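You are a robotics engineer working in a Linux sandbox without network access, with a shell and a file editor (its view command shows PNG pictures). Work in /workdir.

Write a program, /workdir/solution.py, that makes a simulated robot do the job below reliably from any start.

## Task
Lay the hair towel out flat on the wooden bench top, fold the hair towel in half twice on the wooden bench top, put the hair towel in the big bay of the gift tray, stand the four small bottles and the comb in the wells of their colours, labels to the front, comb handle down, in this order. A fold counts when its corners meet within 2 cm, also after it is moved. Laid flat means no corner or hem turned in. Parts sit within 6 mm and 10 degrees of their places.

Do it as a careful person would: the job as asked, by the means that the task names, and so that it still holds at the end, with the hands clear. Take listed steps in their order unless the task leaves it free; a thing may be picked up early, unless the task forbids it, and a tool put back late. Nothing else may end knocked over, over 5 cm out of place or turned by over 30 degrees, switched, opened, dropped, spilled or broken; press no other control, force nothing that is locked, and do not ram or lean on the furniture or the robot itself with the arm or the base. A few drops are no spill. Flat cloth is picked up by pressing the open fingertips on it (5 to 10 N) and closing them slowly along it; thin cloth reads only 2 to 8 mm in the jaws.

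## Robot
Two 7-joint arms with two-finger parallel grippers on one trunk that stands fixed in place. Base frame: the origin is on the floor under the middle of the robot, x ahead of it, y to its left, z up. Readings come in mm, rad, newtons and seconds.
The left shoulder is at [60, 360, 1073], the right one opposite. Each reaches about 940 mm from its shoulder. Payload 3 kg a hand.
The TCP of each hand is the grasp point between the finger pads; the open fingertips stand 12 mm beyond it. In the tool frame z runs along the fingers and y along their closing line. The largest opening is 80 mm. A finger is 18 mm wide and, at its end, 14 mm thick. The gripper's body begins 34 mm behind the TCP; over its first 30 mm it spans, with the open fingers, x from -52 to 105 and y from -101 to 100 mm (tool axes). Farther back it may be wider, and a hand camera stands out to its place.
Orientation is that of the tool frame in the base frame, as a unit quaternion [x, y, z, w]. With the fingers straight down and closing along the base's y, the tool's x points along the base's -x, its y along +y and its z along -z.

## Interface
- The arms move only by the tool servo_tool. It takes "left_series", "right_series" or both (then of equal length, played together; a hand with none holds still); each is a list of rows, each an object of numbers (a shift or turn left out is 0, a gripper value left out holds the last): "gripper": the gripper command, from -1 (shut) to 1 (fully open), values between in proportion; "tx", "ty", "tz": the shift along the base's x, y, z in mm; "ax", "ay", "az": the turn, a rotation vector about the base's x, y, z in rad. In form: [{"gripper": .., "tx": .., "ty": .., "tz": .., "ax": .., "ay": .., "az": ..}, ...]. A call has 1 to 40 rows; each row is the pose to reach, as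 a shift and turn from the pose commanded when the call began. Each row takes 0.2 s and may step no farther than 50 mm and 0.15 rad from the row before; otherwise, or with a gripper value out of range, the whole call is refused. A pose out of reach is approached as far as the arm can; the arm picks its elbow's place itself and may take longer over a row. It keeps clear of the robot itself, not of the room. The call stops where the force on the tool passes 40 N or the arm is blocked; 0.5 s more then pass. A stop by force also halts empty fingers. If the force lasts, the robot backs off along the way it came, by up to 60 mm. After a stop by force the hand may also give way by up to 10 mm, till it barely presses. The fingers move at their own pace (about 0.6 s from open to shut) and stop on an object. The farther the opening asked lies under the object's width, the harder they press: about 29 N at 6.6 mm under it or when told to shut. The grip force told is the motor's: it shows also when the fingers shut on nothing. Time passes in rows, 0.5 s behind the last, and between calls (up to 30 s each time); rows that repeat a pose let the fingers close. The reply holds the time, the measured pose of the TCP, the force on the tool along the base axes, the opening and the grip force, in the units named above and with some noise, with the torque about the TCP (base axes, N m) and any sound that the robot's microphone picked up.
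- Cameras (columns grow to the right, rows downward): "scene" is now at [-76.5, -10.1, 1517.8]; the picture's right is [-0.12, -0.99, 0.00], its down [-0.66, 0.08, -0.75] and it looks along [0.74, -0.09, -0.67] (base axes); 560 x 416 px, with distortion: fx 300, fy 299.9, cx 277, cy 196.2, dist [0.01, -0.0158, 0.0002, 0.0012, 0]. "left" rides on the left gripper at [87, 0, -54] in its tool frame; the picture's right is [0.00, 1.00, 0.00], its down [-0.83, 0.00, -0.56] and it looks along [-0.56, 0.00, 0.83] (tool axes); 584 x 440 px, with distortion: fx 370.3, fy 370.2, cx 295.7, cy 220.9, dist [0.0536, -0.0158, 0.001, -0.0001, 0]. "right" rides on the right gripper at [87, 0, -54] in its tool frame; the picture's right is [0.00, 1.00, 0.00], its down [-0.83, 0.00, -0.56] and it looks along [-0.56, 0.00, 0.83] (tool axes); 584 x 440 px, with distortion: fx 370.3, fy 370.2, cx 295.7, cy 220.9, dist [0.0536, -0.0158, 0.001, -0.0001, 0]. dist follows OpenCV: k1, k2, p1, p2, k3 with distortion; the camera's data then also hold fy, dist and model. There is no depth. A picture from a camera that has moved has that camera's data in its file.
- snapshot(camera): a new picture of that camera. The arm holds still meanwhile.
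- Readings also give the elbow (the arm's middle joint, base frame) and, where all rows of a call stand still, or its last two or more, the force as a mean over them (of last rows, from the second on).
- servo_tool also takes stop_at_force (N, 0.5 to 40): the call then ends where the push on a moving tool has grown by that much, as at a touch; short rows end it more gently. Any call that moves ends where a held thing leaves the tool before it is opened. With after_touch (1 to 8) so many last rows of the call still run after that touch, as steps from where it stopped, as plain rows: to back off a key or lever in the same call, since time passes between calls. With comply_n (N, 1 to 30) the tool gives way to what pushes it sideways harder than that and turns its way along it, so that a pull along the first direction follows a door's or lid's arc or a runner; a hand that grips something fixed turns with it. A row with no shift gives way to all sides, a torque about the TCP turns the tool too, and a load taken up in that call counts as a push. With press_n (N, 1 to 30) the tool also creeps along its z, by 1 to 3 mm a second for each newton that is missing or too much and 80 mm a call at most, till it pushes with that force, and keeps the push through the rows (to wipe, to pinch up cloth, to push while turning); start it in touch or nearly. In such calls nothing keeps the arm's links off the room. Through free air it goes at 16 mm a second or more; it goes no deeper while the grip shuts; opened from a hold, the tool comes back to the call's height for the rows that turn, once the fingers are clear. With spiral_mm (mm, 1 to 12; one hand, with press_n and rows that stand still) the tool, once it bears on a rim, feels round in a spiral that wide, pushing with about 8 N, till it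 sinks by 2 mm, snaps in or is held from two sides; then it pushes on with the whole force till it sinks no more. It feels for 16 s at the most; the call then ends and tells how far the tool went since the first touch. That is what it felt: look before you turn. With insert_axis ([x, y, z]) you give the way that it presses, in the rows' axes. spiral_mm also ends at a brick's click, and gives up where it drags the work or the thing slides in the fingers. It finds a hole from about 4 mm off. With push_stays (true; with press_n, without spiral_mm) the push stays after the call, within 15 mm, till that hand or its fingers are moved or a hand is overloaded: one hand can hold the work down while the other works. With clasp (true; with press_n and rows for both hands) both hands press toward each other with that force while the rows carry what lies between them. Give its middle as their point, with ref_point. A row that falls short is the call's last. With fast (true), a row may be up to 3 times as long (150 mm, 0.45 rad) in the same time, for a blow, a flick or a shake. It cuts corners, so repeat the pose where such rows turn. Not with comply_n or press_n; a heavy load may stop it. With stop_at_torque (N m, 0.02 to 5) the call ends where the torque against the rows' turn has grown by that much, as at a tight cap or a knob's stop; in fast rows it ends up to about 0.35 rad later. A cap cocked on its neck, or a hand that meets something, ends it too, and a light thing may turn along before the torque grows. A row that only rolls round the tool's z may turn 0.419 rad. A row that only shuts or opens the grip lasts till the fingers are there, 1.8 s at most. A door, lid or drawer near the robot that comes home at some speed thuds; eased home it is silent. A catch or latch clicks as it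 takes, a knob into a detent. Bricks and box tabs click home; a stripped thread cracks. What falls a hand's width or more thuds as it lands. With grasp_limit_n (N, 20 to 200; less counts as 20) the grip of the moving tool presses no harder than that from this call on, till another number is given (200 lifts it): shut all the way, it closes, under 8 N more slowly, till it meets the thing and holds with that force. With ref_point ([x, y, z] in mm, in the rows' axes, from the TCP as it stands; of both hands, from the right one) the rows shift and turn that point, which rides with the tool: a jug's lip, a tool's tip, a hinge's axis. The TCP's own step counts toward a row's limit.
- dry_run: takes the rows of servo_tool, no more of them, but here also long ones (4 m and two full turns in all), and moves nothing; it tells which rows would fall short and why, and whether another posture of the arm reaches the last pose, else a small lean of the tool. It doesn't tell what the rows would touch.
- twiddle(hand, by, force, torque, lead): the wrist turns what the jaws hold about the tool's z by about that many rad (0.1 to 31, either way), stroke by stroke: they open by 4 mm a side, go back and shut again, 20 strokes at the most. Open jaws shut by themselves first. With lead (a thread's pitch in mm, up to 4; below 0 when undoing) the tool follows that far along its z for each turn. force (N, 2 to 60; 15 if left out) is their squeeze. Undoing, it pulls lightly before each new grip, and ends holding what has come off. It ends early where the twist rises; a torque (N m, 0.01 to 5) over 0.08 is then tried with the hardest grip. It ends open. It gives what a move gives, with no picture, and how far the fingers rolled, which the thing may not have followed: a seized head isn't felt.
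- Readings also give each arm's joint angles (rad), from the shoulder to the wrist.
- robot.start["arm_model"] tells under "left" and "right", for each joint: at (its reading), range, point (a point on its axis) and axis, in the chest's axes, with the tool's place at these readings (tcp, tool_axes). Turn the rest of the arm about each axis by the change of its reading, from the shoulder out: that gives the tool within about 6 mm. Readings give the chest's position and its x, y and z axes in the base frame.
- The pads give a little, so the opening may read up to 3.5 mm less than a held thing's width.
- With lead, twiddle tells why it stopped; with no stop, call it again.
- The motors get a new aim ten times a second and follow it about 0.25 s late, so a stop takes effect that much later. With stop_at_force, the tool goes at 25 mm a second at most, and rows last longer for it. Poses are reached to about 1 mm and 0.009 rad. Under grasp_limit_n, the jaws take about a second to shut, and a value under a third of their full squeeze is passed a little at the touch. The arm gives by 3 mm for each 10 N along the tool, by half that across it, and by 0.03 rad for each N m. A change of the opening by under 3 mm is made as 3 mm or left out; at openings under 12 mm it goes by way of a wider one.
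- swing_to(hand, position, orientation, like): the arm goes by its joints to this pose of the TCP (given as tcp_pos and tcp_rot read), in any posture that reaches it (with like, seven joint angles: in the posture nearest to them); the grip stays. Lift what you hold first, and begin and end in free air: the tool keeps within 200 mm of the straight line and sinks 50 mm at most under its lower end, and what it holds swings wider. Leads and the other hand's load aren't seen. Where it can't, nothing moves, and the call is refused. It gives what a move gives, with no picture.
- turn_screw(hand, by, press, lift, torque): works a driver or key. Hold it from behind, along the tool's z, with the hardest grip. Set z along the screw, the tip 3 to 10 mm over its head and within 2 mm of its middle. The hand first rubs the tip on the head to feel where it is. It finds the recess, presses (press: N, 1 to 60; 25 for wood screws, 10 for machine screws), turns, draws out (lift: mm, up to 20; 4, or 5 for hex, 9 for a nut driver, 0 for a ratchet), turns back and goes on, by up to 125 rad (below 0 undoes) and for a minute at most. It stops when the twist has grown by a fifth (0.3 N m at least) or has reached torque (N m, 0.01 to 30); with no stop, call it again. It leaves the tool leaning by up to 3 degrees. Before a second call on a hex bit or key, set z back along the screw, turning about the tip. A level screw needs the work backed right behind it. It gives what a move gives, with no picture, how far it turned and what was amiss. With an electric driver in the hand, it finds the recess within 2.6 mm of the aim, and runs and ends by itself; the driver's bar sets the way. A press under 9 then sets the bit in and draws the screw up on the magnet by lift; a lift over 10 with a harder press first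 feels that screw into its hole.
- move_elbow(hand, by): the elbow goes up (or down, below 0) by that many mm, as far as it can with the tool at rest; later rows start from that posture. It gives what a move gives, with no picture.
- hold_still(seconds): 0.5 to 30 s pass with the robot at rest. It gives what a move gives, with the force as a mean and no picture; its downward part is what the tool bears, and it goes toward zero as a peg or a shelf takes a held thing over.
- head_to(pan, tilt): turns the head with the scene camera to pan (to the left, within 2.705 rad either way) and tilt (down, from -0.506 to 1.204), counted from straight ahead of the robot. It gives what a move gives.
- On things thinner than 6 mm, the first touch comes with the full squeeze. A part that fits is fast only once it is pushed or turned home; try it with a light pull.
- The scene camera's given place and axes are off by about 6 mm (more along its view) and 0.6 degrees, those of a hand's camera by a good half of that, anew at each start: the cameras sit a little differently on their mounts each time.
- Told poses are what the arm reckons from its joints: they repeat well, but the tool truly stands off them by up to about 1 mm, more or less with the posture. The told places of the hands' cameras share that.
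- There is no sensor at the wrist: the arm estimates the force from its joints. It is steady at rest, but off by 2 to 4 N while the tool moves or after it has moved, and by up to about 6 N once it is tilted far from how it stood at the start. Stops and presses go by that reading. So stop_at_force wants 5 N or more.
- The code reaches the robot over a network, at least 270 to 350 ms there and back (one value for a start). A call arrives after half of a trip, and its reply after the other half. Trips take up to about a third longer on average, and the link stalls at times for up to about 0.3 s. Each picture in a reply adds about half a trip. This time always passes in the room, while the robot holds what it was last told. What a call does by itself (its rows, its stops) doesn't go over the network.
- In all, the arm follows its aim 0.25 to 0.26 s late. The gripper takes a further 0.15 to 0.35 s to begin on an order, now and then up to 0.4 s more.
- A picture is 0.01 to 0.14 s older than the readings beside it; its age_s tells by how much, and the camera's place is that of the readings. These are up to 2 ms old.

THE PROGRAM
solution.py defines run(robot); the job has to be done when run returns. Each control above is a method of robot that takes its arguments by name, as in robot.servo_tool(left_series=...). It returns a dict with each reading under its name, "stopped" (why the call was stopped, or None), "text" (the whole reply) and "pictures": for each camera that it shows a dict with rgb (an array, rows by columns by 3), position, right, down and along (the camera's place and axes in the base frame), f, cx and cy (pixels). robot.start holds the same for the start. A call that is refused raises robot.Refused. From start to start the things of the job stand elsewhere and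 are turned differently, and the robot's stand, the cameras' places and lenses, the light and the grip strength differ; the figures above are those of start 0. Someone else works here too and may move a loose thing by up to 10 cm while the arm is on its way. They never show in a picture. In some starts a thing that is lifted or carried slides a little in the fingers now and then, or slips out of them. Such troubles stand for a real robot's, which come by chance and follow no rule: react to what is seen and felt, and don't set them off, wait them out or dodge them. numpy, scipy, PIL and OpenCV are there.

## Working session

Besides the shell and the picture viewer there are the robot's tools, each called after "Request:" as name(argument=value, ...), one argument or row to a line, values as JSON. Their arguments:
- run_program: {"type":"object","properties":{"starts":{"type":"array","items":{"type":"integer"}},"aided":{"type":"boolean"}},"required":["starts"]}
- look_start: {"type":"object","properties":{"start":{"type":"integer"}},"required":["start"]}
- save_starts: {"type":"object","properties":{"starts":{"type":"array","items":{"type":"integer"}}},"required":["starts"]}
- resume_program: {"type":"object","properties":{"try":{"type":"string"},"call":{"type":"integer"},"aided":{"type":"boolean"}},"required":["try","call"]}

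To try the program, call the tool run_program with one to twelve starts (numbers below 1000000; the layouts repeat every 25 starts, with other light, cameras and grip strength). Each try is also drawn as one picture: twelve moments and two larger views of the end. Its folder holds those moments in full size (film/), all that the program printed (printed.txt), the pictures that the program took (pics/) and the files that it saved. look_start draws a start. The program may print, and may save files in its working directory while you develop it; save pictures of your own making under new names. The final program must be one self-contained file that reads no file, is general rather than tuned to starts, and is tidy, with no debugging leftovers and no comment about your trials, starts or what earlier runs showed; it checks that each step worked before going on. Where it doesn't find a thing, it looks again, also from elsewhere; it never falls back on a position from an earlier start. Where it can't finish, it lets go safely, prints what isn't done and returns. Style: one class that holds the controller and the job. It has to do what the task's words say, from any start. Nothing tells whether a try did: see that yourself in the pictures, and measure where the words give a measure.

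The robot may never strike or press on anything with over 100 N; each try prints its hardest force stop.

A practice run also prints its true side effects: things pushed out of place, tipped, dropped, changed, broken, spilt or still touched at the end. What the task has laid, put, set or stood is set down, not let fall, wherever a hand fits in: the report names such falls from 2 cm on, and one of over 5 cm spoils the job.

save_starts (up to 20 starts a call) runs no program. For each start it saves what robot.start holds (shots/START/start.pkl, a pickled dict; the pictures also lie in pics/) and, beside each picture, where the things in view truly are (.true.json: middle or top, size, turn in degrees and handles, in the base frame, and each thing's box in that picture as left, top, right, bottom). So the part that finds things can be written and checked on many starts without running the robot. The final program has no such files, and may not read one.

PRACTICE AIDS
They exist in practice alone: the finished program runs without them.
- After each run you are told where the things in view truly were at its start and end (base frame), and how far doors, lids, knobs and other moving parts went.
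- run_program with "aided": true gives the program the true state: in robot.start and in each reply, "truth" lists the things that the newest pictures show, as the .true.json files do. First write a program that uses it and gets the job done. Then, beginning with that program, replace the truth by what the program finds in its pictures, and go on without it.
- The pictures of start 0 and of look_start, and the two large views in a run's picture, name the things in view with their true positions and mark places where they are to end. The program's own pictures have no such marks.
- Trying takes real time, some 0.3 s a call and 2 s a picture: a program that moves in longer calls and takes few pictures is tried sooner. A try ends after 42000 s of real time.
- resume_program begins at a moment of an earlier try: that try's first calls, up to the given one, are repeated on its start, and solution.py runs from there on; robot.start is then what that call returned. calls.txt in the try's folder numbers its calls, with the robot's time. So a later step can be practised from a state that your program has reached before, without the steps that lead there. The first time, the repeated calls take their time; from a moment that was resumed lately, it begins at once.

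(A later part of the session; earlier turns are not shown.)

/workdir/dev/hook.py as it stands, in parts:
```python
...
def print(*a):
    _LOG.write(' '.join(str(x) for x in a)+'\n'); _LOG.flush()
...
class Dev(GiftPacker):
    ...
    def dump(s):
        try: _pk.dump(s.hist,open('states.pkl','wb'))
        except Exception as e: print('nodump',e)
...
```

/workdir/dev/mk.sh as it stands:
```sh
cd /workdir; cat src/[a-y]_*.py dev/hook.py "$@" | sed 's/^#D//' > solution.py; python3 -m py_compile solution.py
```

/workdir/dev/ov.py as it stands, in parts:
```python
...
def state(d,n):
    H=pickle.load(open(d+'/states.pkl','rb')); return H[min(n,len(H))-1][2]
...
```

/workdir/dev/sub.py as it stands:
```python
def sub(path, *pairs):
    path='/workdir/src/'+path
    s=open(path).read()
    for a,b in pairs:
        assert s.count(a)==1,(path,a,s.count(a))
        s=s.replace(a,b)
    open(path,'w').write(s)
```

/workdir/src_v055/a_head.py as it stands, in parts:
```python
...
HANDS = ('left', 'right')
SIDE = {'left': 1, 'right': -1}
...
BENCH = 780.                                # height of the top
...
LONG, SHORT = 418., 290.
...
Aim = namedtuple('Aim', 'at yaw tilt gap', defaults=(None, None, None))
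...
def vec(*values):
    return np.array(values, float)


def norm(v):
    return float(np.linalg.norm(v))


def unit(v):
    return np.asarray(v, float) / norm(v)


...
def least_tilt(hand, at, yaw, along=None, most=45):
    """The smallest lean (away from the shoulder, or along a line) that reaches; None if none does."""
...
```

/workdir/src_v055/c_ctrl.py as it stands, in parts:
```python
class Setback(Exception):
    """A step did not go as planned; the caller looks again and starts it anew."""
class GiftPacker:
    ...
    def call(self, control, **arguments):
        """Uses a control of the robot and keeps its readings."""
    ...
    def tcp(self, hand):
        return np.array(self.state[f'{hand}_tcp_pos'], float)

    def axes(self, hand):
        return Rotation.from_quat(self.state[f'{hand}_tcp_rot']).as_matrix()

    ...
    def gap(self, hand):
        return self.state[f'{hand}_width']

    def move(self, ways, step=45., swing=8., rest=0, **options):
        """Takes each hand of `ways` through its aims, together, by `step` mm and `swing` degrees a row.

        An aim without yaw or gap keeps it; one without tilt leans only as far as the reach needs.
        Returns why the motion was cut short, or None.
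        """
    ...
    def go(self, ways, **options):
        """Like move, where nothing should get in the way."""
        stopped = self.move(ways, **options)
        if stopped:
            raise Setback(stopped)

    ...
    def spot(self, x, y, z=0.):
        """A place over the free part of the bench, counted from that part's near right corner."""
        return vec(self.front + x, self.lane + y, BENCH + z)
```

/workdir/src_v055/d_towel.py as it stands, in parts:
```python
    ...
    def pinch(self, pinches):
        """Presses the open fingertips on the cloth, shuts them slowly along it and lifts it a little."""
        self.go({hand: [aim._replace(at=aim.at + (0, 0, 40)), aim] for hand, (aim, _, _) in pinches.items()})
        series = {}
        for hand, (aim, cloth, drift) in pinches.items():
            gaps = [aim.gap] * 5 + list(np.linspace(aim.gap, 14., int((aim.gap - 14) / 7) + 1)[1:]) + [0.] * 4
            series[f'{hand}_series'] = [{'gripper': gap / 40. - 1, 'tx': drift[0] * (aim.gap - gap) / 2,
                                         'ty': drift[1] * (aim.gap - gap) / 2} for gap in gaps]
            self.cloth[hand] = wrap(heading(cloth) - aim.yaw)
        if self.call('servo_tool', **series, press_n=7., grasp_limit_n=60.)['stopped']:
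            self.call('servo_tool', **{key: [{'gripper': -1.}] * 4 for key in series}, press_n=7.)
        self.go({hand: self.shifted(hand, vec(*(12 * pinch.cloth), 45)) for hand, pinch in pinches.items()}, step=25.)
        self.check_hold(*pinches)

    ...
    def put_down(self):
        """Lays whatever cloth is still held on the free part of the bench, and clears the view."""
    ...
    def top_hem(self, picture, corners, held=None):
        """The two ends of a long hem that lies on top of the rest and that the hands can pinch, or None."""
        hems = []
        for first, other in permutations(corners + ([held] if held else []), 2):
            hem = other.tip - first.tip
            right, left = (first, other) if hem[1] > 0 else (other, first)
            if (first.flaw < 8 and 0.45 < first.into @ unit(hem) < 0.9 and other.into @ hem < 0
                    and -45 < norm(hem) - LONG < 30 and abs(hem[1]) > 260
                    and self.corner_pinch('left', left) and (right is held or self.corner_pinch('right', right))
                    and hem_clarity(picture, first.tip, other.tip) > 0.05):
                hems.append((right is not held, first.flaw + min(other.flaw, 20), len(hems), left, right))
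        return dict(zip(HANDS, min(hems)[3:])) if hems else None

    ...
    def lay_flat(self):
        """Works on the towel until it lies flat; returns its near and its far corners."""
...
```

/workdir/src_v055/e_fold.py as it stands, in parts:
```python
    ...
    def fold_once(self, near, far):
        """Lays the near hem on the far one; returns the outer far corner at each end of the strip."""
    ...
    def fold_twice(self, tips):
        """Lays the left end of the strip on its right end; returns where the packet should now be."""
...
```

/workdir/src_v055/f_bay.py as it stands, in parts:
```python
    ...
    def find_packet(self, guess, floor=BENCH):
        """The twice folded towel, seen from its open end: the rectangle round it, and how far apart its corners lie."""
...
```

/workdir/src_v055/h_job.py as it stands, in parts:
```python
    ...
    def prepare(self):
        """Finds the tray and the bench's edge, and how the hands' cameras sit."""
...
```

```bash
cd /workdir && python3 - <<'E'
exec(open('dev/sub.py').read())
sub('c_ctrl.py',("""        return self.state[f'{hand}_width']

""","""        return self.state[f'{hand}_width']

    def push(self, hand):
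        \"\"\"The force that the arm reads against the fingertips, along the fingers.\"\"\"
        return -float(self.state[f'{hand}_ft_force'] @ self.axes(hand)[:, 2])

"""))
sub('d_towel.py',("""        self.go({hand: [aim._replace(at=aim.at + (0, 0, 40)), aim] for hand, (aim, _, _) in pinches.items()})
        series = {}
""","""        self.go({hand: aim._replace(at=aim.at + (0, 0, 40)) for hand, (aim, _, _) in pinches.items()}, rest=4)
        # The force is estimated from the joints, and may read a few newtons in free air.
        press = 7. + float(np.clip(np.mean([self.push(hand) for hand in pinches]), -1, 5))
        self.go({hand: pinch.aim for hand, pinch in pinches.items()})
#D        info = ['press %.1f' % press]
        for _ in range(4):
            self.call('servo_tool', **{f'{hand}_series': [{'tz': 0.}] * 4 for hand in pinches}, press_n=press)
#D            info += ['%s %.1f/%.1f' % (hand[0], self.tcp(hand)[2] - 792, self.push(hand)) for hand in pinches]
            if min(map(self.push, pinches)) > press - 2:
                break
        series = {}
"""),("gaps = [aim.gap] * 5 + list(np.linspace(aim.gap, 14., int((aim.gap - 14) / 7) + 1)[1:]) + [0.] * 4",
"gaps = [*np.linspace(aim.gap, 14., int((aim.gap - 14) / 7) + 1), 0., 0., 0., 0.]"),
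("press_n=7., grasp_limit_n=60.","press_n=press, grasp_limit_n=60."),
("for key in series}, press_n=7.)\n","""for key in series}, press_n=press)
#D        print('   PINCH', *info, '->', *['%s %.1f/%.1f w%.1f q3 %.2f' % (hand[0], self.tcp(hand)[2] - 792, self.push(hand), self.gap(hand), self.state[hand + '_joint angles'][2]) for hand in pinches])
"""),
("""            if (first.flaw < 8 and 0.45 < first.into @ unit(hem) < 0.9 and other.into @ hem < 0
                    and -45 < norm(hem) - LONG < 30 and abs(hem[1]) > 260
""","""            if (first.flaw < 8 and -45 < norm(hem) - LONG < 30 and abs(hem[1]) > 260
                    and 0.45 < first.into @ unit(hem) < 0.9 and other.into @ hem < 0
"""))
E
cat > dev/r5.py <<'E'
def rel(j):
    c=np.array(j.seen['hair towel']['own_corners']); return max(norm(p[:2]-q[:2]) for p in c for q in c)
def run(robot):
    j=Dev(robot)
    for t in robot.start.get('truth',[]): j.seen[t['name']]=t
    j.prepare()
    for k in range(2):
        r=''
        try:
            t0=j.state['t']; f=j.lay_flat(); r+='lay %.0fs'%(j.state['t']-t0)
            tips=j.fold_once(*f); r+=' n%d'%j.n
            p,e=j.find_packet(j.fold_twice(tips)); r+=' fold seen %.0f true %.0f'%(e,rel(j))
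        except Setback as e: r+=' FAILED %s'%e
        print('RES n%d'%j.n,r)
    j.dump(); j.put_down()
E
sh dev/mk.sh dev/r5.py
```

```text
(no output)
```

Request:
run_program(
  starts=[1007,1003,1009,1010,1011,1008,612,617,619,621],
  aided=true,
)

```text
start 1007: the program ran to its end; ended at 744 s after 292 calls; force stops 0; side effects: none; picture: runs/059_start1007/film.png
truly, at the start (base frame, mm): hair towel middle [720.0, 80.0, 810.0], its own corners [[822.0, 130.0, 783.0], [700.0, 52.0, 783.0], [613.0, 145.0, 783.0], [844.0, 68.0, 787.0]], 19% lying open; wooden bench top top [770.0, -150.0, 780.0], turned -90.0 degrees; big bay of the gift tray top [667.0, -240.0, 784.0], turned -90.0 degrees; mini shampoo middle [641.0, -613.0, 798.0], turned 2.0 degrees; mini conditioner middle [624.0, -493.0, 841.0], turned -105.0 degrees; hair oil middle [734.0, -442.0, 821.0], turned -175.0 degrees; hair serum middle [564.0, -512.0, 833.0], turned -90.0 degrees; comb middle [564.0, -456.0, 855.0], turned -90.0 degrees; kit board middle [596.0, -452.0, 795.0], turned -90.0 degrees; gift tray middle [705.0, -240.0, 798.0], turned -90.0 degrees
truly, at the end (base frame, mm): hair towel middle [775.0, 45.0, 792.0], its own corners [[813.0, -54.0, 794.0], [846.0, -62.0, 792.0], [847.0, -55.0, 784.0], [851.0, -32.0, 797.0]], 28% lying open; wooden bench top top [770.0, -150.0, 780.0], turned -90.0 degrees; big bay of the gift tray top [667.0, -240.0, 784.0], turned -90.0 degrees; mini shampoo middle [641.0, -613.0, 798.0], turned 2.0 degrees; mini conditioner middle [624.0, -493.0, 841.0], turned -105.0 degrees; hair oil middle [734.0, -442.0, 821.0], turned -175.0 degrees; hair serum middle [564.0, -512.0, 833.0], turned -90.0 degrees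; comb middle [564.0, -456.0, 855.0], turned -90.0 degrees; kit board middle [596.0, -452.0, 795.0], turned -90.0 degrees
truly, parts that move: flip lid turns from 0 (shut) to 165 (open) degrees: 0 at the start, 0 to 0 on the way, 0 at the end; kitchen scale tare button slides from 0 (shut) to 2 (open) mm: -0 at the start, -0 to -0 on the way, -0 at the end

start 1003: the program crashed; ended at 235 s after 85 calls; force stops 0; side effects: hair towel is still touched; picture: runs/059_start1003/film.png
truly, at the start (base frame, mm): hair towel middle [704.0, 199.0, 810.0], its own corners [[798.0, 265.0, 783.0], [688.0, 172.0, 784.0], [593.0, 249.0, 783.0], [826.0, 199.0, 788.0]], 19% lying open; wooden bench top top [770.0, -50.0, 780.0], turned -90.0 degrees; big bay of the gift tray top [667.0, -140.0, 784.0], turned -90.0 degrees; mini shampoo middle [726.0, -377.0, 833.0], turned 123.0 degrees; mini conditioner middle [628.0, -395.0, 841.0], turned -105.0 degrees; hair oil middle [562.0, -492.0, 821.0], turned -17.0 degrees; hair serum middle [568.0, -415.0, 833.0], turned -90.0 degrees; comb middle [568.0, -359.0, 855.0], turned -90.0 degrees; kit board middle [600.0, -355.0, 795.0], turned -90.0 degrees; gift tray middle [705.0, -140.0, 798.0], turned -90.0 degrees
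truly, at the end (base frame, mm): hair towel middle [575.0, 49.0, 898.0], its own corners [[626.0, 26.0, 1113.0], [469.0, 22.0, 761.0], [563.0, 134.0, 785.0], [619.0, 36.0, 879.0]], 13% lying open; wooden bench top top [770.0, -50.0, 780.0], turned -90.0 degrees; big bay of the gift tray top [667.0, -140.0, 784.0], turned -90.0 degrees; mini shampoo middle [726.0, -377.0, 833.0], turned 123.0 degrees; mini conditioner middle [628.0, -395.0, 841.0], turned -105.0 degrees; hair oil middle [562.0, -492.0, 821.0], turned -17.0 degrees; hair serum middle [568.0, -415.0, 833.0], turned -90.0 degrees; comb middle [568.0, -359.0, 855.0], turned -90.0 degrees; gift tray middle [705.0, -140.0, 798.0], turned -90.0 degrees
truly, parts that move: flip lid turns from 0 (shut) to 165 (open) degrees: 0 at the start, 0 to 0 on the way, 0 at the end; kitchen scale tare button slides from 0 (shut) to 2 (open) mm: -0 at the start, -0 to -0 on the way, -0 at the end
Traceback (most recent call last):
  File "solution.py", line 1984, in run
    j.dump(); j.put_down()
              ~~~~~~~~~~^^
  File "solution.py", line 1206, in put_down
    self.move({hand: [Aim(self.spot(x, 270 + SIDE[hand] * half, z), -SIDE[hand] * 60.)
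    ~~~~~~~~~^^^^^^^^^^^^^^^^^^^^^^^^^^^^^^^^^^^^^^^^^^^^^^^^^^^^^^^^^^^^^^^^^^^^^^^^^
  File "solution.py", line 943, in move
    raise Setback(f'the {hand} hand cannot reach {np.round(aim.at)}')
<run_path>.Setback: the right hand cannot reach [760. 216. 830.]

start 1009: the program ran to its end; ended at 880 s after 336 calls; force stops 0; side effects: none; picture: runs/059_start1009/film.png
truly, at the start (base frame, mm): hair towel middle [693.0, 22.0, 809.0], its own corners [[798.0, 66.0, 783.0], [670.0, -3.0, 783.0], [585.0, 88.0, 784.0], [820.0, 14.0, 786.0]], 19% lying open; wooden bench top top [770.0, -200.0, 780.0], turned -90.0 degrees; big bay of the gift tray top [667.0, -290.0, 784.0], turned -90.0 degrees; mini shampoo middle [757.0, -608.0, 833.0], turned -112.0 degrees; mini conditioner middle [628.0, -545.0, 841.0], turned -105.0 degrees; hair oil middle [697.0, -524.0, 821.0], turned 74.0 degrees; hair serum middle [568.0, -565.0, 833.0], turned -90.0 degrees; comb middle [568.0, -509.0, 855.0], turned -90.0 degrees; kit board middle [600.0, -505.0, 795.0], turned -90.0 degrees; gift tray middle [705.0, -290.0, 798.0], turned -90.0 degrees
truly, at the end (base frame, mm): hair towel middle [774.0, 42.0, 792.0], its own corners [[847.0, -51.0, 783.0], [844.0, -53.0, 801.0], [849.0, -58.0, 795.0], [845.0, -60.0, 790.0]], 26% lying open; wooden bench top top [770.0, -200.0, 780.0], turned -90.0 degrees; big bay of the gift tray top [667.0, -290.0, 784.0], turned -90.0 degrees; mini shampoo middle [757.0, -608.0, 833.0], turned -112.0 degrees; mini conditioner middle [628.0, -545.0, 841.0], turned -105.0 degrees; hair oil middle [697.0, -524.0, 821.0], turned 74.0 degrees; hair serum middle [568.0, -565.0, 833.0], turned -90.0 degrees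; comb middle [568.0, -509.0, 855.0], turned -90.0 degrees; kit board middle [600.0, -505.0, 795.0], turned -90.0 degrees
truly, parts that move: flip lid turns from 0 (shut) to 165 (open) degrees: 0 at the start, 0 to 0 on the way, 0 at the end; flip lid turns from 0 (shut) to 165 (open) degrees: 0 at the start, 0 to 0 on the way, 0 at the end; flip lid turns from 0 (shut) to 165 (open) degrees: 0 at the start, 0 to 0 on the way, 0 at the end; kitchen scale tare button slides from 0 (shut) to 2 (open) mm: -0 at the start, -0 to -0 on the way, -0 at the end

start 1010: the program ran to its end; ended at 857 s after 320 calls; force stops 0; side effects: none; picture: runs/059_start1010/film.png
truly, at the start (base frame, mm): hair towel middle [636.0, 121.0, 810.0], its own corners [[750.0, 140.0, 783.0], [610.0, 101.0, 783.0], [573.0, 232.0, 783.0], [645.0, 46.0, 785.0]], 21% lying open; wooden bench top top [770.0, -150.0, 780.0], turned -90.0 degrees; big bay of the gift tray top [667.0, -240.0, 784.0], turned -90.0 degrees; mini shampoo middle [642.0, -385.0, 841.0], turned -7.0 degrees; mini conditioner middle [628.0, -495.0, 841.0], turned -105.0 degrees; hair oil middle [744.0, -498.0, 821.0], turned -136.0 degrees; hair serum middle [568.0, -515.0, 833.0], turned -90.0 degrees; comb middle [568.0, -459.0, 855.0], turned -90.0 degrees; kit board middle [600.0, -455.0, 795.0], turned -90.0 degrees; gift tray middle [705.0, -240.0, 798.0], turned -90.0 degrees
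truly, at the end (base frame, mm): hair towel middle [775.0, 44.0, 792.0], its own corners [[839.0, -51.0, 807.0], [847.0, -49.0, 783.0], [843.0, -57.0, 787.0], [843.0, -60.0, 799.0]], 27% lying open; wooden bench top top [770.0, -150.0, 780.0], turned -90.0 degrees; big bay of the gift tray top [667.0, -240.0, 784.0], turned -90.0 degrees; mini shampoo middle [642.0, -385.0, 841.0], turned -7.0 degrees; mini conditioner middle [628.0, -495.0, 841.0], turned -105.0 degrees; hair oil middle [744.0, -498.0, 821.0], turned -136.0 degrees; hair serum middle [568.0, -515.0, 833.0], turned -90.0 degrees; comb middle [568.0, -459.0, 855.0], turned -90.0 degrees; kit board middle [600.0, -455.0, 795.0], turned -90.0 degrees
truly, parts that move: flip lid turns from 0 (shut) to 165 (open) degrees: 0 at the start, 0 to 0 on the way, 0 at the end; flip lid turns from 0 (shut) to 165 (open) degrees: 0 at the start, 0 to 0 on the way, 0 at the end; flip lid turns from 0 (shut) to 165 (open) degrees: 0 at the start, 0 to 0 on the way, 0 at the end; kitchen scale tare button slides from 0 (shut) to 2 (open) mm: -0 at the start, -0 to -0 on the way, -0 at the end

start 1011: the program ran to its end; ended at 601 s after 235 calls; force stops 0; side effects: none; picture: runs/059_start1011/film.png
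truly, at the start (base frame, mm): hair towel middle [707.0, 35.0, 810.0], its own corners [[792.0, 109.0, 783.0], [692.0, 6.0, 785.0], [581.0, 74.0, 783.0], [835.0, 66.0, 797.0]], 19% lying open; wooden bench top top [770.0, -250.0, 780.0], turned -90.0 degrees; big bay of the gift tray top [667.0, -340.0, 784.0], turned -90.0 degrees; mini shampoo middle [538.0, -685.0, 833.0], turned 69.0 degrees; mini conditioner middle [628.0, -595.0, 841.0], turned -105.0 degrees; hair oil middle [749.0, -615.0, 821.0], turned 132.0 degrees; hair serum middle [568.0, -615.0, 833.0], turned -90.0 degrees; comb middle [568.0, -559.0, 855.0], turned -90.0 degrees
truly, at the end (base frame, mm): hair towel middle [774.0, 40.0, 792.0], its own corners [[843.0, -59.0, 790.0], [807.0, -51.0, 794.0], [844.0, -54.0, 810.0], [847.0, -51.0, 788.0]], 26% lying open; wooden bench top top [770.0, -250.0, 780.0], turned -90.0 degrees; big bay of the gift tray top [667.0, -340.0, 784.0], turned -90.0 degrees; mini shampoo middle [538.0, -685.0, 833.0], turned 69.0 degrees; mini conditioner middle [628.0, -595.0, 841.0], turned -105.0 degrees; hair oil middle [749.0, -615.0, 821.0], turned 132.0 degrees; hair serum middle [568.0, -615.0, 833.0], turned -90.0 degrees; comb middle [568.0, -559.0, 855.0], turned -90.0 degrees; kit board middle [600.0, -555.0, 795.0], turned -90.0 degrees
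truly, parts that move: flip lid turns from 0 (shut) to 165 (open) degrees: 0 at the start, 0 to 0 on the way, 0 at the end; kitchen scale tare button slides from 0 (shut) to 2 (open) mm: -0 at the start, -0 to -0 on the way, -0 at the end

start 1008: the program ran to its end; ended at 922 s after 346 calls; force stops 0; side effects: none; picture: runs/059_start1008/film.png
truly, at the start (base frame, mm): hair towel middle [724.0, 82.0, 808.0], its own corners [[823.0, 142.0, 783.0], [706.0, 57.0, 783.0], [607.0, 134.0, 783.0], [854.0, 64.0, 792.0]], 20% lying open; wooden bench top top [770.0, -150.0, 780.0], turned -90.0 degrees; big bay of the gift tray top [667.0, -240.0, 784.0], turned -90.0 degrees; mini shampoo middle [715.0, -447.0, 833.0], turned 54.0 degrees; mini conditioner middle [628.0, -495.0, 841.0], turned -105.0 degrees; hair oil middle [589.0, -618.0, 821.0], turned 5.0 degrees; hair serum middle [568.0, -515.0, 833.0], turned -90.0 degrees; comb middle [568.0, -459.0, 855.0], turned -90.0 degrees; gift tray middle [705.0, -240.0, 798.0], turned -90.0 degrees
truly, at the end (base frame, mm): hair towel middle [773.0, 40.0, 792.0], its own corners [[847.0, -56.0, 797.0], [842.0, -64.0, 786.0], [847.0, -56.0, 783.0], [844.0, -52.0, 808.0]], 26% lying open; wooden bench top top [770.0, -150.0, 780.0], turned -90.0 degrees; big bay of the gift tray top [667.0, -240.0, 784.0], turned -90.0 degrees; mini shampoo middle [715.0, -447.0, 833.0], turned 54.0 degrees; mini conditioner middle [628.0, -495.0, 841.0], turned -105.0 degrees; hair oil middle [589.0, -618.0, 821.0], turned 5.0 degrees; hair serum middle [568.0, -515.0, 833.0], turned -90.0 degrees; comb middle [568.0, -459.0, 855.0], turned -90.0 degrees; kit board middle [600.0, -455.0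, 795.0], turned -90.0 degrees
truly, parts that move: flip lid turns from 0 (shut) to 165 (open) degrees: 0 at the start, 0 to 0 on the way, 0 at the end; kitchen scale tare button slides from 0 (shut) to 2 (open) mm: -0 at the start, -0 to -0 on the way, -0 at the end

start 612: the program ran to its end; ended at 816 s after 296 calls; force stops 0; side effects: none; picture: runs/059_start612/film.png
truly, at the start (base frame, mm): hair towel middle [694.0, 206.0, 809.0], its own corners [[791.0, 265.0, 783.0], [675.0, 179.0, 783.0], [582.0, 262.0, 783.0], [820.0, 197.0, 790.0]], 19% lying open; wooden bench top top [770.0, -50.0, 780.0], turned -90.0 degrees; big bay of the gift tray top [667.0, -140.0, 784.0], turned -90.0 degrees; mini shampoo middle [721.0, -360.0, 833.0], turned -141.0 degrees; mini conditioner middle [628.0, -395.0, 841.0], turned -105.0 degrees; hair oil middle [616.0, -285.0, 829.0], turned 165.0 degrees; hair serum middle [568.0, -415.0, 833.0], turned -90.0 degrees; comb middle [568.0, -359.0, 855.0], turned -90.0 degrees
truly, at the end (base frame, mm): hair towel middle [777.0, 121.0, 792.0], its own corners [[846.0, 28.0, 808.0], [855.0, 29.0, 784.0], [852.0, 23.0, 789.0], [852.0, 24.0, 800.0]], 26% lying open; wooden bench top top [770.0, -50.0, 780.0], turned -90.0 degrees; big bay of the gift tray top [667.0, -140.0, 784.0], turned -90.0 degrees; mini shampoo middle [721.0, -360.0, 833.0], turned -141.0 degrees; mini conditioner middle [628.0, -395.0, 841.0], turned -105.0 degrees; hair oil middle [616.0, -285.0, 829.0], turned 165.0 degrees; hair serum middle [568.0, -415.0, 833.0], turned -90.0 degrees; comb middle [568.0, -359.0, 855.0], turned -90.0 degrees; kit board middle [600.0, -355.0, 795.0], turned -90.0 degrees
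truly, parts that move: flip lid turns from 0 (shut) to 165 (open) degrees: 0 at the start, 0 to 0 on the way, 0 at the end; kitchen scale tare button slides from 0 (shut) to 2 (open) mm: -0 at the start, -0 to -0 on the way, -0 at the end

start 617: the program ran to its end; ended at 618 s after 237 calls; force stops 0; side effects: none; picture: runs/059_start617/film.png
truly, at the start (base frame, mm): hair towel middle [742.0, 141.0, 809.0], its own corners [[845.0, 187.0, 783.0], [717.0, 118.0, 785.0], [635.0, 212.0, 784.0], [866.0, 125.0, 784.0]], 19% lying open; wooden bench top top [770.0, -150.0, 780.0], turned -90.0 degrees; big bay of the gift tray top [667.0, -240.0, 784.0], turned -90.0 degrees; mini shampoo middle [731.0, -458.0, 833.0], turned -55.0 degrees; mini conditioner middle [628.0, -495.0, 841.0], turned -105.0 degrees; hair oil middle [652.0, -669.0, 821.0], turned 50.0 degrees; hair serum middle [568.0, -515.0, 833.0], turned -90.0 degrees; comb middle [568.0, -459.0, 855.0], turned -90.0 degrees; kit board middle [600.0, -455.0, 795.0], turned -90.0 degrees; gift tray middle [705.0, -240.0, 798.0], turned -90.0 degrees
truly, at the end (base frame, mm): hair towel middle [770.0, 38.0, 792.0], its own corners [[842.0, -64.0, 799.0], [839.0, -64.0, 787.0], [845.0, -55.0, 783.0], [834.0, -50.0, 811.0]], 26% lying open; wooden bench top top [770.0, -150.0, 780.0], turned -90.0 degrees; big bay of the gift tray top [667.0, -240.0, 784.0], turned -90.0 degrees; mini shampoo middle [731.0, -458.0, 833.0], turned -55.0 degrees; mini conditioner middle [628.0, -495.0, 841.0], turned -105.0 degrees; hair oil middle [652.0, -669.0, 821.0], turned 50.0 degrees; hair serum middle [568.0, -515.0, 833.0], turned -90.0 degrees; comb middle [568.0,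 -459.0, 855.0], turned -90.0 degrees; kit board middle [600.0, -455.0, 795.0], turned -90.0 degrees
truly, parts that move: flip lid turns from 0 (shut) to 165 (open) degrees: 0 at the start, 0 to 0 on the way, 0 at the end; kitchen scale tare button slides from 0 (shut) to 2 (open) mm: -0 at the start, -0 to -0 on the way, -0 at the end

start 619: the program ran to its end; ended at 844 s after 320 calls; force stops 0; side effects: none; picture: runs/059_start619/film.png
truly, at the start (base frame, mm): hair towel middle [672.0, 197.0, 809.0], its own corners [[775.0, 249.0, 783.0], [652.0, 169.0, 783.0], [564.0, 262.0, 783.0], [799.0, 178.0, 786.0]], 19% lying open; wooden bench top top [770.0, -100.0, 780.0], turned -90.0 degrees; big bay of the gift tray top [667.0, -190.0, 784.0], turned -90.0 degrees; mini shampoo middle [731.0, -464.0, 833.0], turned -166.0 degrees; mini conditioner middle [625.0, -438.0, 841.0], turned -103.0 degrees; hair oil middle [743.0, -385.0, 821.0], turned -7.0 degrees; hair serum middle [565.0, -460.0, 833.0], turned -88.0 degrees; comb middle [564.0, -403.0, 855.0], turned -88.0 degrees; kit board middle [596.0, -399.0, 795.0], turned -88.0 degrees; gift tray middle [705.0, -190.0, 798.0], turned -90.0 degrees
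truly, at the end (base frame, mm): hair towel middle [773.0, 66.0, 792.0], its own corners [[845.0, -35.0, 796.0], [842.0, -37.0, 788.0], [846.0, -28.0, 783.0], [834.0, -31.0, 808.0]], 26% lying open; wooden bench top top [770.0, -100.0, 780.0], turned -90.0 degrees; big bay of the gift tray top [667.0, -190.0, 784.0], turned -90.0 degrees; mini shampoo middle [731.0, -464.0, 833.0], turned -166.0 degrees; mini conditioner middle [625.0, -438.0, 841.0], turned -103.0 degrees; hair oil middle [743.0, -385.0, 821.0], turned -7.0 degrees; hair serum middle [565.0, -460.0, 833.0], turned -88.0 degrees; comb middle [564.0, -403.0, 855.0], turned -88.0 degrees; kit board middle [596.0, -399.0, 795.0], turned -88.0 degrees
truly, parts that move: flip lid turns from 0 (shut) to 165 (open) degrees: 0 at the start, 0 to 0 on the way, 0 at the end; kitchen scale tare button slides from 0 (shut) to 2 (open) mm: -0 at the start, -0 to -0 on the way, -0 at the end

start 621: the program ran to its end; ended at 602 s after 236 calls; force stops 0; side effects: none; picture: runs/059_start621/film.png
truly, at the start (base frame, mm): hair towel middle [658.0, 131.0, 809.0], its own corners [[762.0, 179.0, 783.0], [632.0, 108.0, 784.0], [552.0, 203.0, 784.0], [780.0, 105.0, 784.0]], 19% lying open; wooden bench top top [770.0, -150.0, 780.0], turned -90.0 degrees; big bay of the gift tray top [667.0, -240.0, 784.0], turned -90.0 degrees; mini shampoo middle [739.0, -452.0, 833.0], turned 20.0 degrees; mini conditioner middle [622.0, -493.0, 841.0], turned -107.0 degrees; hair oil middle [593.0, -609.0, 821.0], turned -153.0 degrees; hair serum middle [561.0, -511.0, 833.0], turned -92.0 degrees; comb middle [563.0, -454.0, 855.0], turned -92.0 degrees; kit board middle [595.0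, -452.0, 795.0], turned -92.0 degrees; gift tray middle [705.0, -240.0, 798.0], turned -90.0 degrees
truly, at the end (base frame, mm): hair towel middle [775.0, 43.0, 792.0], its own corners [[849.0, -57.0, 798.0], [846.0, -60.0, 788.0], [849.0, -51.0, 783.0], [844.0, -50.0, 808.0]], 26% lying open; wooden bench top top [770.0, -150.0, 780.0], turned -90.0 degrees; big bay of the gift tray top [667.0, -240.0, 784.0], turned -90.0 degrees; mini shampoo middle [739.0, -452.0, 833.0], turned 20.0 degrees; mini conditioner middle [622.0, -493.0, 841.0], turned -107.0 degrees; hair oil middle [593.0, -609.0, 821.0], turned -153.0 degrees; hair serum middle [561.0, -511.0, 833.0], turned -92.0 degrees; comb middle [563.0, -454.0, 855.0], turned -92.0 degrees; kit board middle [595.0, -452.0, 795.0], turned -92.0 degrees
truly, parts that move: flip lid turns from 0 (shut) to 165 (open) degrees: 0 at the start, 0 to 0 on the way, 0 at the end; kitchen scale tare button slides from 0 (shut) to 2 (open) mm: -0 at the start, -0 to -0 on the way, -0 at the end
```

```bash
cd /workdir && cp release_056.py solution.py; for d in runs/059*; do echo $d; grep -E '^RES|^Laying' $d/log.txt | cut -c1-100; grep -B3 'fold_twice' $d/log.txt | grep -E 'PINCH|pinch' | cut -c1-110; done
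```

```text
runs/059_start1003
Laying the towel out: the left hand has no hold on the cloth.
Laying the towel out: the right hand cannot reach [760. 216. 830.].
Laying the towel out: the right hand cannot reach [760. 216. 830.].
Laying the towel out: the right hand cannot reach [760. 216. 830.].
Laying the towel out: the right hand cannot reach [760. 216. 830.].
Laying the towel out: the right hand cannot reach [760. 216. 830.].
Laying the towel out: the right hand cannot reach [760. 216. 830.].
Laying the towel out: the right hand cannot reach [760. 216. 830.].
Laying the towel out: the right hand cannot reach [760. 216. 830.].
Laying the towel out: the right hand cannot reach [760. 216. 830.].
Laying the towel out: the right hand cannot reach [760. 216. 830.].
Laying the towel out: the right hand cannot reach [760. 216. 830.].
Laying the towel out: the right hand cannot reach [760. 216. 830.].
Laying the towel out: the right hand cannot reach [760. 216. 830.].
Laying the towel out: the right hand cannot reach [760. 216. 830.].
Laying the towel out: the right hand cannot reach [760. 216. 830.].
Laying the towel out: the right hand cannot reach [760. 216. 830.].
Laying the towel out: the right hand cannot reach [760. 216. 830.].
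Laying the towel out: the right hand cannot reach [760. 216. 830.].
Laying the towel out: the right hand cannot reach [760. 216. 830.].
Laying the towel out: the right hand cannot reach [760. 216. 830.].
Laying the towel out: the right hand cannot reach [760. 216. 830.].
Laying the towel out: the right hand cannot reach [760. 216. 830.].
Laying the towel out: the right hand cannot reach [760. 216. 830.].
Laying the towel out: the right hand cannot reach [760. 216. 830.].
Laying the towel out: the right hand cannot reach [760. 216. 830.].
Laying the towel out: the right hand cannot reach [760. 216. 830.].
Laying the towel out: the right hand cannot reach [760. 216. 830.].
RES n85  FAILED the towel could not be laid flat
Laying the towel out: the right hand cannot reach [760. 216. 830.].
Laying the towel out: the right hand cannot reach [760. 216. 830.].
Laying the towel out: the right hand cannot reach [760. 216. 830.].
Laying the towel out: the right hand cannot reach [760. 216. 830.].
Laying the towel out: the right hand cannot reach [760. 216. 830.].
Laying the towel out: the right hand cannot reach [760. 216. 830.].
Laying the towel out: the right hand cannot reach [760. 216. 830.].
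Laying the towel out: the right hand cannot reach [760. 216. 830.].
Laying the towel out: the right hand cannot reach [760. 216. 830.].
Laying the towel out: the right hand cannot reach [760. 216. 830.].
Laying the towel out: the right hand cannot reach [760. 216. 830.].
Laying the towel out: the right hand cannot reach [760. 216. 830.].
Laying the towel out: the right hand cannot reach [760. 216. 830.].
Laying the towel out: the right hand cannot reach [760. 216. 830.].
Laying the towel out: the right hand cannot reach [760. 216. 830.].
Laying the towel out: the right hand cannot reach [760. 216. 830.].
Laying the towel out: the right hand cannot reach [760. 216. 830.].
Laying the towel out: the right hand cannot reach [760. 216. 830.].
Laying the towel out: the right hand cannot reach [760. 216. 830.].
Laying the towel out: the right hand cannot reach [760. 216. 830.].
Laying the towel out: the right hand cannot reach [760. 216. 830.].
Laying the towel out: the right hand cannot reach [760. 216. 830.].
Laying the towel out: the right hand cannot reach [760. 216. 830.].
Laying the towel out: the right hand cannot reach [760. 216. 830.].
Laying the towel out: the right hand cannot reach [760. 216. 830.].
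Laying the towel out: the right hand cannot reach [760. 216. 830.].
Laying the towel out: the right hand cannot reach [760. 216. 830.].
Laying the towel out: the right hand cannot reach [760. 216. 830.].
Laying the towel out: the right hand cannot reach [760. 216. 830.].
Laying the towel out: the right hand cannot reach [760. 216. 830.].
RES n85  FAILED the towel could not be laid flat
runs/059_start1007
RES n125 lay 212s n113 fold seen 10 true 11
RES n291 lay 361s n279 fold seen inf true 44
   PINCH press 9.2 l 5.4/2.7 l 3.8/9.1 -> l 4.9/11.0 w6.8 q3 -0.24
#120 t299 pinch  -> None | w 6.5 80.0 | [[820, 342, 833], [846, -49, 789], [842, -58, 790], [837, 316, 851]] 0
   PINCH press 10.2 l 5.1/5.0 l 3.6/10.9 -> l 5.4/11.1 w8.1 q3 -0.17
#286 t722 pinch  -> None | w 7.1 80.0 | [[824, 308, 856], [845, -64, 794], [846, -56, 784], [819, 336, 830]] 0
runs/059_start1008
RES n124 lay 204s n112 fold seen 18 true 13
RES n345 lay 534s n332 fold seen 17 true 12
   PINCH press 7.6 l 4.3/4.9 l 3.7/7.1 -> l 5.0/8.5 w8.4 q3 -0.26
#119 t301 pinch  -> None | w 7.6 80.2 | [[835, 320, 848], [840, -65, 795], [846, -58, 786], [816, 343, 820]] 0
   PINCH press 6.0 l 8.1/1.5 l 4.4/4.0 l 4.0/5.2 -> l 5.4/7.5 w7.6 q3 -0.18
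#340 t899 pinch  -> None | w 7.2 80.2 | [[835, 322, 844], [840, -67, 792], [845, -59, 790], [815, 341, 819]] 0
runs/059_start1009
RES n103 lay 152s n92 fold seen 15 true 16
Laying the towel out: the corner is not where it was.
Laying the towel out: the corner is not where it was.
RES n335 lay 565s n324 fold seen 11 true 9
   PINCH press 8.0 l 3.7/7.5 -> l 5.1/7.8 w11.2 q3 -0.27
#98 t236 pinch  -> None | w 11.2 79.6 | [[841, -62, 792], [832, 314, 852], [813, 333, 835], [847, -53, 792]] 0
   PINCH press 9.3 l 3.9/8.2 -> l 5.0/8.8 w7.6 q3 -0.04
#330 t859 pinch  -> None | w 6.8 79.6 | [[847, -54, 786], [818, 334, 842], [834, 327, 844], [841, -63, 799]] 0
runs/059_start1010
RES n137 lay 253s n125 fold seen 15 true 11
Laying the towel out: stopped in row 2 (right hand): the held thing left the tool; the commanded pos
RES n319 lay 435s n307 fold seen 9 true 12
   PINCH press 6.0 l 4.2/2.8 l 3.7/5.9 -> l 5.0/5.6 w7.8 q3 -0.25
#132 t339 pinch  -> None | w 7.2 79.6 | [[836, 319, 847], [842, -64, 794], [847, -54, 785], [816, 343, 820]] 0
   PINCH press 6.0 l 4.8/3.6 l 4.0/7.0 -> l 5.3/5.0 w8.1 q3 -0.17
#314 t835 pinch  -> None | w 7.3 79.6 | [[833, 332, 841], [844, -51, 789], [840, -58, 791], [842, 305, 853]] 0
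runs/059_start1011
RES n108 lay 154s n96 fold seen 25 true 21
RES n234 lay 272s n222 fold seen inf true 40
   PINCH press 6.8 l 4.5/3.8 l 4.1/5.7 -> l 6.4/6.1 w7.2 q3 -0.33
#103 t245 pinch  -> None | w 6.8 80.0 | [[843, -68, 793], [822, 323, 847], [814, 336, 832], [847, -60, 792]] 0
   PINCH press 7.0 l 4.6/4.2 l 4.1/6.5 -> l 5.5/7.1 w6.8 q3 -0.32
#229 t580 pinch  -> None | w 6.5 79.8 | [[841, -59, 797], [833, 316, 856], [819, 344, 833], [845, -51, 794]] 0
runs/059_start612
RES n108 lay 164s n97 fold seen inf true 33
Laying the towel out: stopped in row 2 (right hand): the held thing left the tool; the commanded pos
RES n295 lay 476s n284 fold seen 14 true 9
   PINCH press 8.0 l 3.8/6.0 -> l 5.5/7.8 w11.3 q3 -0.32
#103 t256 pinch  -> None | w 11.3 80.0 | [[851, 15, 793], [828, 403, 844], [809, 403, 836], [853, 23, 790]] 0.
   PINCH press 6.1 l 4.2/4.4 -> l 5.4/6.1 w7.4 q3 -0.47
#290 t794 pinch  -> None | w 7.0 80.0 | [[818, 418, 830], [854, 25, 788], [850, 19, 794], [835, 395, 849]] 0.4
runs/059_start617
RES n103 lay 152s n92 fold seen 10 true 14
Laying the towel out: the corner is not where it was.
RES n236 lay 292s n224 fold seen 17 true 16
   PINCH press 6.5 l 4.5/4.5 -> l 5.5/5.6 w5.7 q3 -0.25
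#98 t240 pinch  -> None | w 5.5 80.1 | [[836, -64, 795], [832, 324, 848], [815, 341, 831], [841, -55, 793]] 0.
   PINCH press 7.0 l 4.4/4.7 l 4.0/8.1 -> l 5.4/6.8 w6.2 q3 -0.29
#231 t595 pinch  -> None | w 5.7 80.1 | [[830, 313, 853], [837, -65, 794], [843, -56, 788], [813, 321, 842]] 0
runs/059_start619
RES n146 lay 273s n134 fold seen 8 true 13
RES n319 lay 401s n308 fold seen 12 true 12
   PINCH press 7.7 l 3.8/4.4 l 3.4/8.9 -> l 4.9/8.4 w8.6 q3 -0.32
#141 t360 pinch  -> None | w 7.1 79.8 | [[842, -36, 793], [829, 347, 849], [808, 359, 842], [846, -27, 792]] 0
   PINCH press 7.5 l 3.6/6.7 -> l 4.9/7.6 w9.0 q3 -0.32
#314 t822 pinch  -> None | w 8.4 80.0 | [[826, 343, 852], [842, -38, 793], [847, -29, 785], [801, 360, 828]] 0
runs/059_start621
RES n107 lay 160s n95 fold seen 15 true 11
RES n235 lay 273s n223 fold seen 14 true 10
   PINCH press 8.2 l 4.4/4.9 l 3.8/8.8 -> l 5.1/7.6 w7.8 q3 -0.45
#102 t247 pinch  -> None | w 7.0 80.0 | [[841, -63, 793], [833, 323, 851], [819, 342, 834], [846, -53, 792]] 0
   PINCH press 6.7 l 4.1/4.5 l 3.6/5.8 -> l 4.9/6.5 w7.5 q3 -0.40
#230 t581 pinch  -> None | w 7.0 79.5 | [[832, 331, 840], [844, -63, 796], [847, -54, 790], [808, 343, 817]] 0
```

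```bash
cd /workdir && grep -v 'cannot reach' runs/059_start1003/log.txt | tail -14 | cut -c1-230; echo; grep -h -i 'refused' runs/0[3-5]*/log.txt | cut -c1-160 | sort | uniq -c | head; echo; grep -h 'twist left' runs/05[09]*/log.txt | cut -c1-150 | head -20; echo; cat runs/0[2-5]*/log.txt runs/056*/printed.txt | grep -E '^(Laying|Folding|Giving|Clearing|Standing)' | sed -E 's/[0-9.-]+/N/g' | cut -c1-130 | sort | uniq -c | sort -rn | head -50; grep -n "def put_down" -A14 src/d_towel.py
python3 - <<'E'
exec(open('/workdir/dev/lib.py').read())
for lane in (-235,-135,-35,30):
    for hand in HANDS:
        print(lane,hand,[(half,x,None if (t:=least_tilt(hand,vec(515+x,lane+270+SIDE[hand]*half,BENCH+z),-SIDE[hand]*60.)) is None else int(norm(t))) for half in (20,150) for x,z in ((55,370),(245,50),(205,50),(165,50))])
E
```

```text
   #72 twist right servo_tool [0.192, 1.267, 0.614, 0.874, -0.696, 0.955, -0.85] [789.7, 28.8, 822.1] [366.9, -252.0, 1102.9]
#72 t198 drape [255.91 438.75 275.00 90.00] -> None | w 4.6 7.8 | [[790, -3, 825], [584, 342, 784], [798, 514, 826], [608, 156, 783]] 0.54
#73 t201 let_go [left] -> None | w 43.5 7.7 | [[791, -4, 824], [584, 342, 784], [817, 511, 786], [608, 156, 783]] 0.57
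#75 t205 survey [left] -> [pic arr] | w 79.6 7.7 | [[790, -4, 824], [584, 342, 784], [817, 511, 786], [608, 156, 783]] 0.57
#75 t205 top_hem [pic [<606,154 12 a90 f0.4> <582,340 -10 a93 f0.5> <816,506 -114 a53 f18.3>] <789,-6 89 a0 finf>] -> {left:<582,340 -10 a93 f0.5> right:<789,-6 89 a0 finf>} | w 79.6 7.7 | 
#77 t208 close_up [left <582,340 -10 a93 f0.5>] -> <583,341 -10 a93 f1.6> | w 79.6 7.7 | 
   PINCH press 6.7 l 3.9/6.8 -> l 3.7/6.6 w5.8 q3 0.09
#82 t224 pinch  -> None | w 5.4 7.8 | [[790, -4, 824], [599, 339, 832], [802, 512, 796], [608, 155, 783]] 0.54
   #83 twist right servo_tool [-0.035, 0.646, 1.014, 1.349, -0.548, 1.438, -1.4] [599.4, 65.8, 1110.4] [286.8, -297.9, 1299.0]
   #84 stopped stopped in row 4 (right hand): the force on the tool changed by as much as was asked; the commanded pose now l
#84 t230 drape [222.91 369.00 285.00 135.00] -> !! the left hand has no hold on the cloth | w 0.0 7.7 | [[626, 26, 1113], [472, 14, 765], [563, 133, 785], [624, -1, 888]] 0.14
Laying the towel out: the left hand has no hold on the cloth.
RES n85  FAILED the towel could not be laid flat
RES n85  FAILED the towel could not be laid flat



    226 Laying the towel out: the corner is not where it wasN
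     92 Standing the things in their wells: stopped in row N (right hand): the force on the tool changed by as much as was asked; the comm
     63 Standing the things in their wells: the right hand fell short of [ N N  N]N
     57 Laying the towel out: the right hand cannot reach [N N N]N
     50 Laying the towel out: the left hand has no hold on the clothN
     37 Standing the things in their wells: stopped in row N (right hand): the held thing left the tool; the commanded pose is now the mea
     37 Standing the things in their wells: dropped for practiceN
     32 Standing the things in their wells: the fingers missed the combN
     29 Standing the things in their wells: the comb is not where it wasN
     29 Folding the towel: the corners do not meetN
     24 Standing the things in their wells: the right hand fell short of [ N N N]N
     19 Standing the things in their wells: the shampoo is not where it wasN
     18 Laying the towel out: stopped in row N (right hand): the held thing left the tool; the commanded pose is now the measured oneN
     16 Laying the towel out: the right hand has no hold on the clothN
     15 Standing the things in their wells: the comb does not go inN
     15 Standing the things in their wells: no grip can be foundN
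     15 Laying the towel out: stopped in row N (left hand): the held thing left the tool; the commanded pose is now the measured oneN
     13 Standing the things in their wells: the hair oil is not where it seemed to beN
     10 Laying the towel out: the left hand fell short of [N N N]N
      9 Standing the things in their wells: the fingers missed the shampooN
      8 Standing the things in their wells: the conditioner is not where it wasN
      5 Standing the things in their wells: stopped in row N (right hand): the force on the tool passed its limit at N N (the readings are
      5 Laying the towel out: the corner is out of reachN
      5 Folding the towel: the towel is not folded evenlyN
      4 Standing the things in their wells: the shampoo has slid in the fingersN
      4 Standing the things in their wells: the shampoo does not go inN
      4 Standing the things in their wells: the comb has slid in the fingersN
      3 Standing the things in their wells: the fingers are emptyN
      3 Folding the towel: the corners have moved apartN
      2 Standing the things in their wells: the right hand fell short of [N  N N]N
      1 Standing the things in their wells: the wells are not where they wereN
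      1 Standing the things in their wells: the serum is not where it seemed to beN
      1 Standing the things in their wells: the right hand fell short of [N N N]N
      1 Standing the things in their wells: the hair oil is not where it wasN
      1 Standing the things in their wells: the hair oil has slid in the fingersN
      1 Standing the things in their wells: the conditioner does not go inN
      1 Standing the things in their wells: the comb slipped from the fingersN
      1 Laying the towel out: stopped in row N (right hand): the force on the tool passed its limit at N N (the readings are from after th
      1 Folding the towel: the towel could not be laid flatN
      1 Folding the towel: stopped in row N (left hand): the held thing left the tool; the commanded pose is now the measured oneN
101:    def put_down(self):
102-        """Lays whatever cloth is still held on the free part of the bench, and clears the view."""
103-        self.cloth = {hand: angle for hand, angle in self.cloth.items() if self.gap(hand) > 1.2}
104-        if self.cloth:
105-            half = min(norm(self.tcp('left') - self.tcp('right')) / 2, 150.)
106-            if len(self.cloth) == 1:
107-                self.park(*set(HANDS) - set(self.cloth))
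108-                half = 20.
109-            self.move({hand: [Aim(self.spot(x, 270 + SIDE[hand] * half, z), -SIDE[hand] * 60.)
110-                              for x, z in ((55, 370), (245, 50))] for hand in self.cloth}, step=30.)
111-            self.let_go(*self.cloth)
112-        self.park('right')
113-
114-    # ------------------------------------------------------------ laying the towel out
115-
-235 left [(20, 55, 0), (20, 245, 0), (20, 205, 0), (20, 165, 0), (150, 55, 0), (150, 245, 0), (150, 205, 0), (150, 165, 0)]
-235 right [(20, 55, 0), (20, 245, 1), (20, 205, 0), (20, 165, 0), (150, 55, 0), (150, 245, 0), (150, 205, 0), (150, 165, 0)]
-135 left [(20, 55, 0), (20, 245, 0), (20, 205, 0), (20, 165, 0), (150, 55, 0), (150, 245, 0), (150, 205, 0), (150, 165, 0)]
-135 right [(20, 55, 0), (20, 245, 19), (20, 205, 8), (20, 165, 0), (150, 55, 0), (150, 245, 0), (150, 205, 0), (150, 165, 0)]
-35 left [(20, 55, 0), (20, 245, 0), (20, 205, 0), (20, 165, 0), (150, 55, 0), (150, 245, 0), (150, 205, 0), (150, 165, 0)]
-35 right [(20, 55, 10), (20, 245, None), (20, 205, 33), (20, 165, 19), (150, 55, 0), (150, 245, 13), (150, 205, 3), (150, 165, 0)]
30 left [(20, 55, 0), (20, 245, 0), (20, 205, 0), (20, 165, 0), (150, 55, 0), (150, 245, 0), (150, 205, 0), (150, 165, 0)]
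30 right [(20, 55, 22), (20, 245, None), (20, 205, None), (20, 165, None), (150, 55, 0), (150, 245, 28), (150, 205, 15), (150, 165, 5)]
```

```bash
cd /workdir && python3 - <<'E'
exec(open('dev/sub.py').read())
sub('d_towel.py',("""            self.move({hand: [Aim(self.spot(x, 270 + SIDE[hand] * half, z), -SIDE[hand] * 60.)
                              for x, z in ((55, 370), (245, 50))] for hand in self.cloth}, step=30.)
""","""            # The right hand stays as near to the tray as its reach needs.
            middle = np.clip(60 + half - self.lane, 120 + half, 270) if 'right' in self.cloth else 270
            self.move({hand: [Aim(self.spot(x, middle + SIDE[hand] * half, z), -SIDE[hand] * 60.)
                              for x, z in ((55, 370), (230, 50))] for hand in self.cloth}, step=30.)
"""))
exec(open('/workdir/dev/lib.py').read())
for lane in (-235,-135,-35,30,65):
    out=[]
    for half in (20,80,150):
        m=np.clip(60+half-lane,120+half,270)
        for hand in HANDS:
            out.append([None if (t:=least_tilt(hand,vec(515+x,lane+m+SIDE[hand]*half,BENCH+z),-SIDE[hand]*60.)) is None else int(norm(t)) for x,z in ((55,370),(230,50))])
    print(lane,out)
E
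cat > dev/r6.py <<'E'
class T(Dev):
    todo=None
    def check_hold(s,*hands):
        if len(hands)==2 and s.todo and s.tcp('left')[2]>1050:
            kind=s.todo.pop(0)
            if kind in HANDS:
                s.call('servo_tool',**{kind+'_series':[{'gripper':0.}]*3+[{'gripper':0.,'tz':30.}]+[{'gripper':-1.,'tz':30.}]*3})
            raise Setback('practice: '+kind)
        return Dev.check_hold(s,*hands)
def run(robot):
    j=T(robot); j.todo=['left','both','right']
    for t in robot.start.get('truth',[]): j.seen[t['name']]=t
    j.prepare()
    try: j.lay_flat(); print('RES flat',j.n)
    except Setback as e: print('RES',e)
E
sh dev/mk.sh dev/r6.py
```

```text
-235 [[0, 0], [0, 0], [0, 0], [0, 0], [0, 0], [0, 0]]
-135 [[0, 0], [0, 5], [0, 0], [0, 4], [0, 0], [0, 0]]
-35 [[0, 0], [0, 9], [0, 0], [0, 9], [0, 0], [0, 9]]
30 [[0, 0], [0, 22], [0, 0], [0, 22], [0, 0], [0, 22]]
65 [[0, 0], [5, 33], [0, 0], [5, 33], [0, 0], [5, 33]]
```

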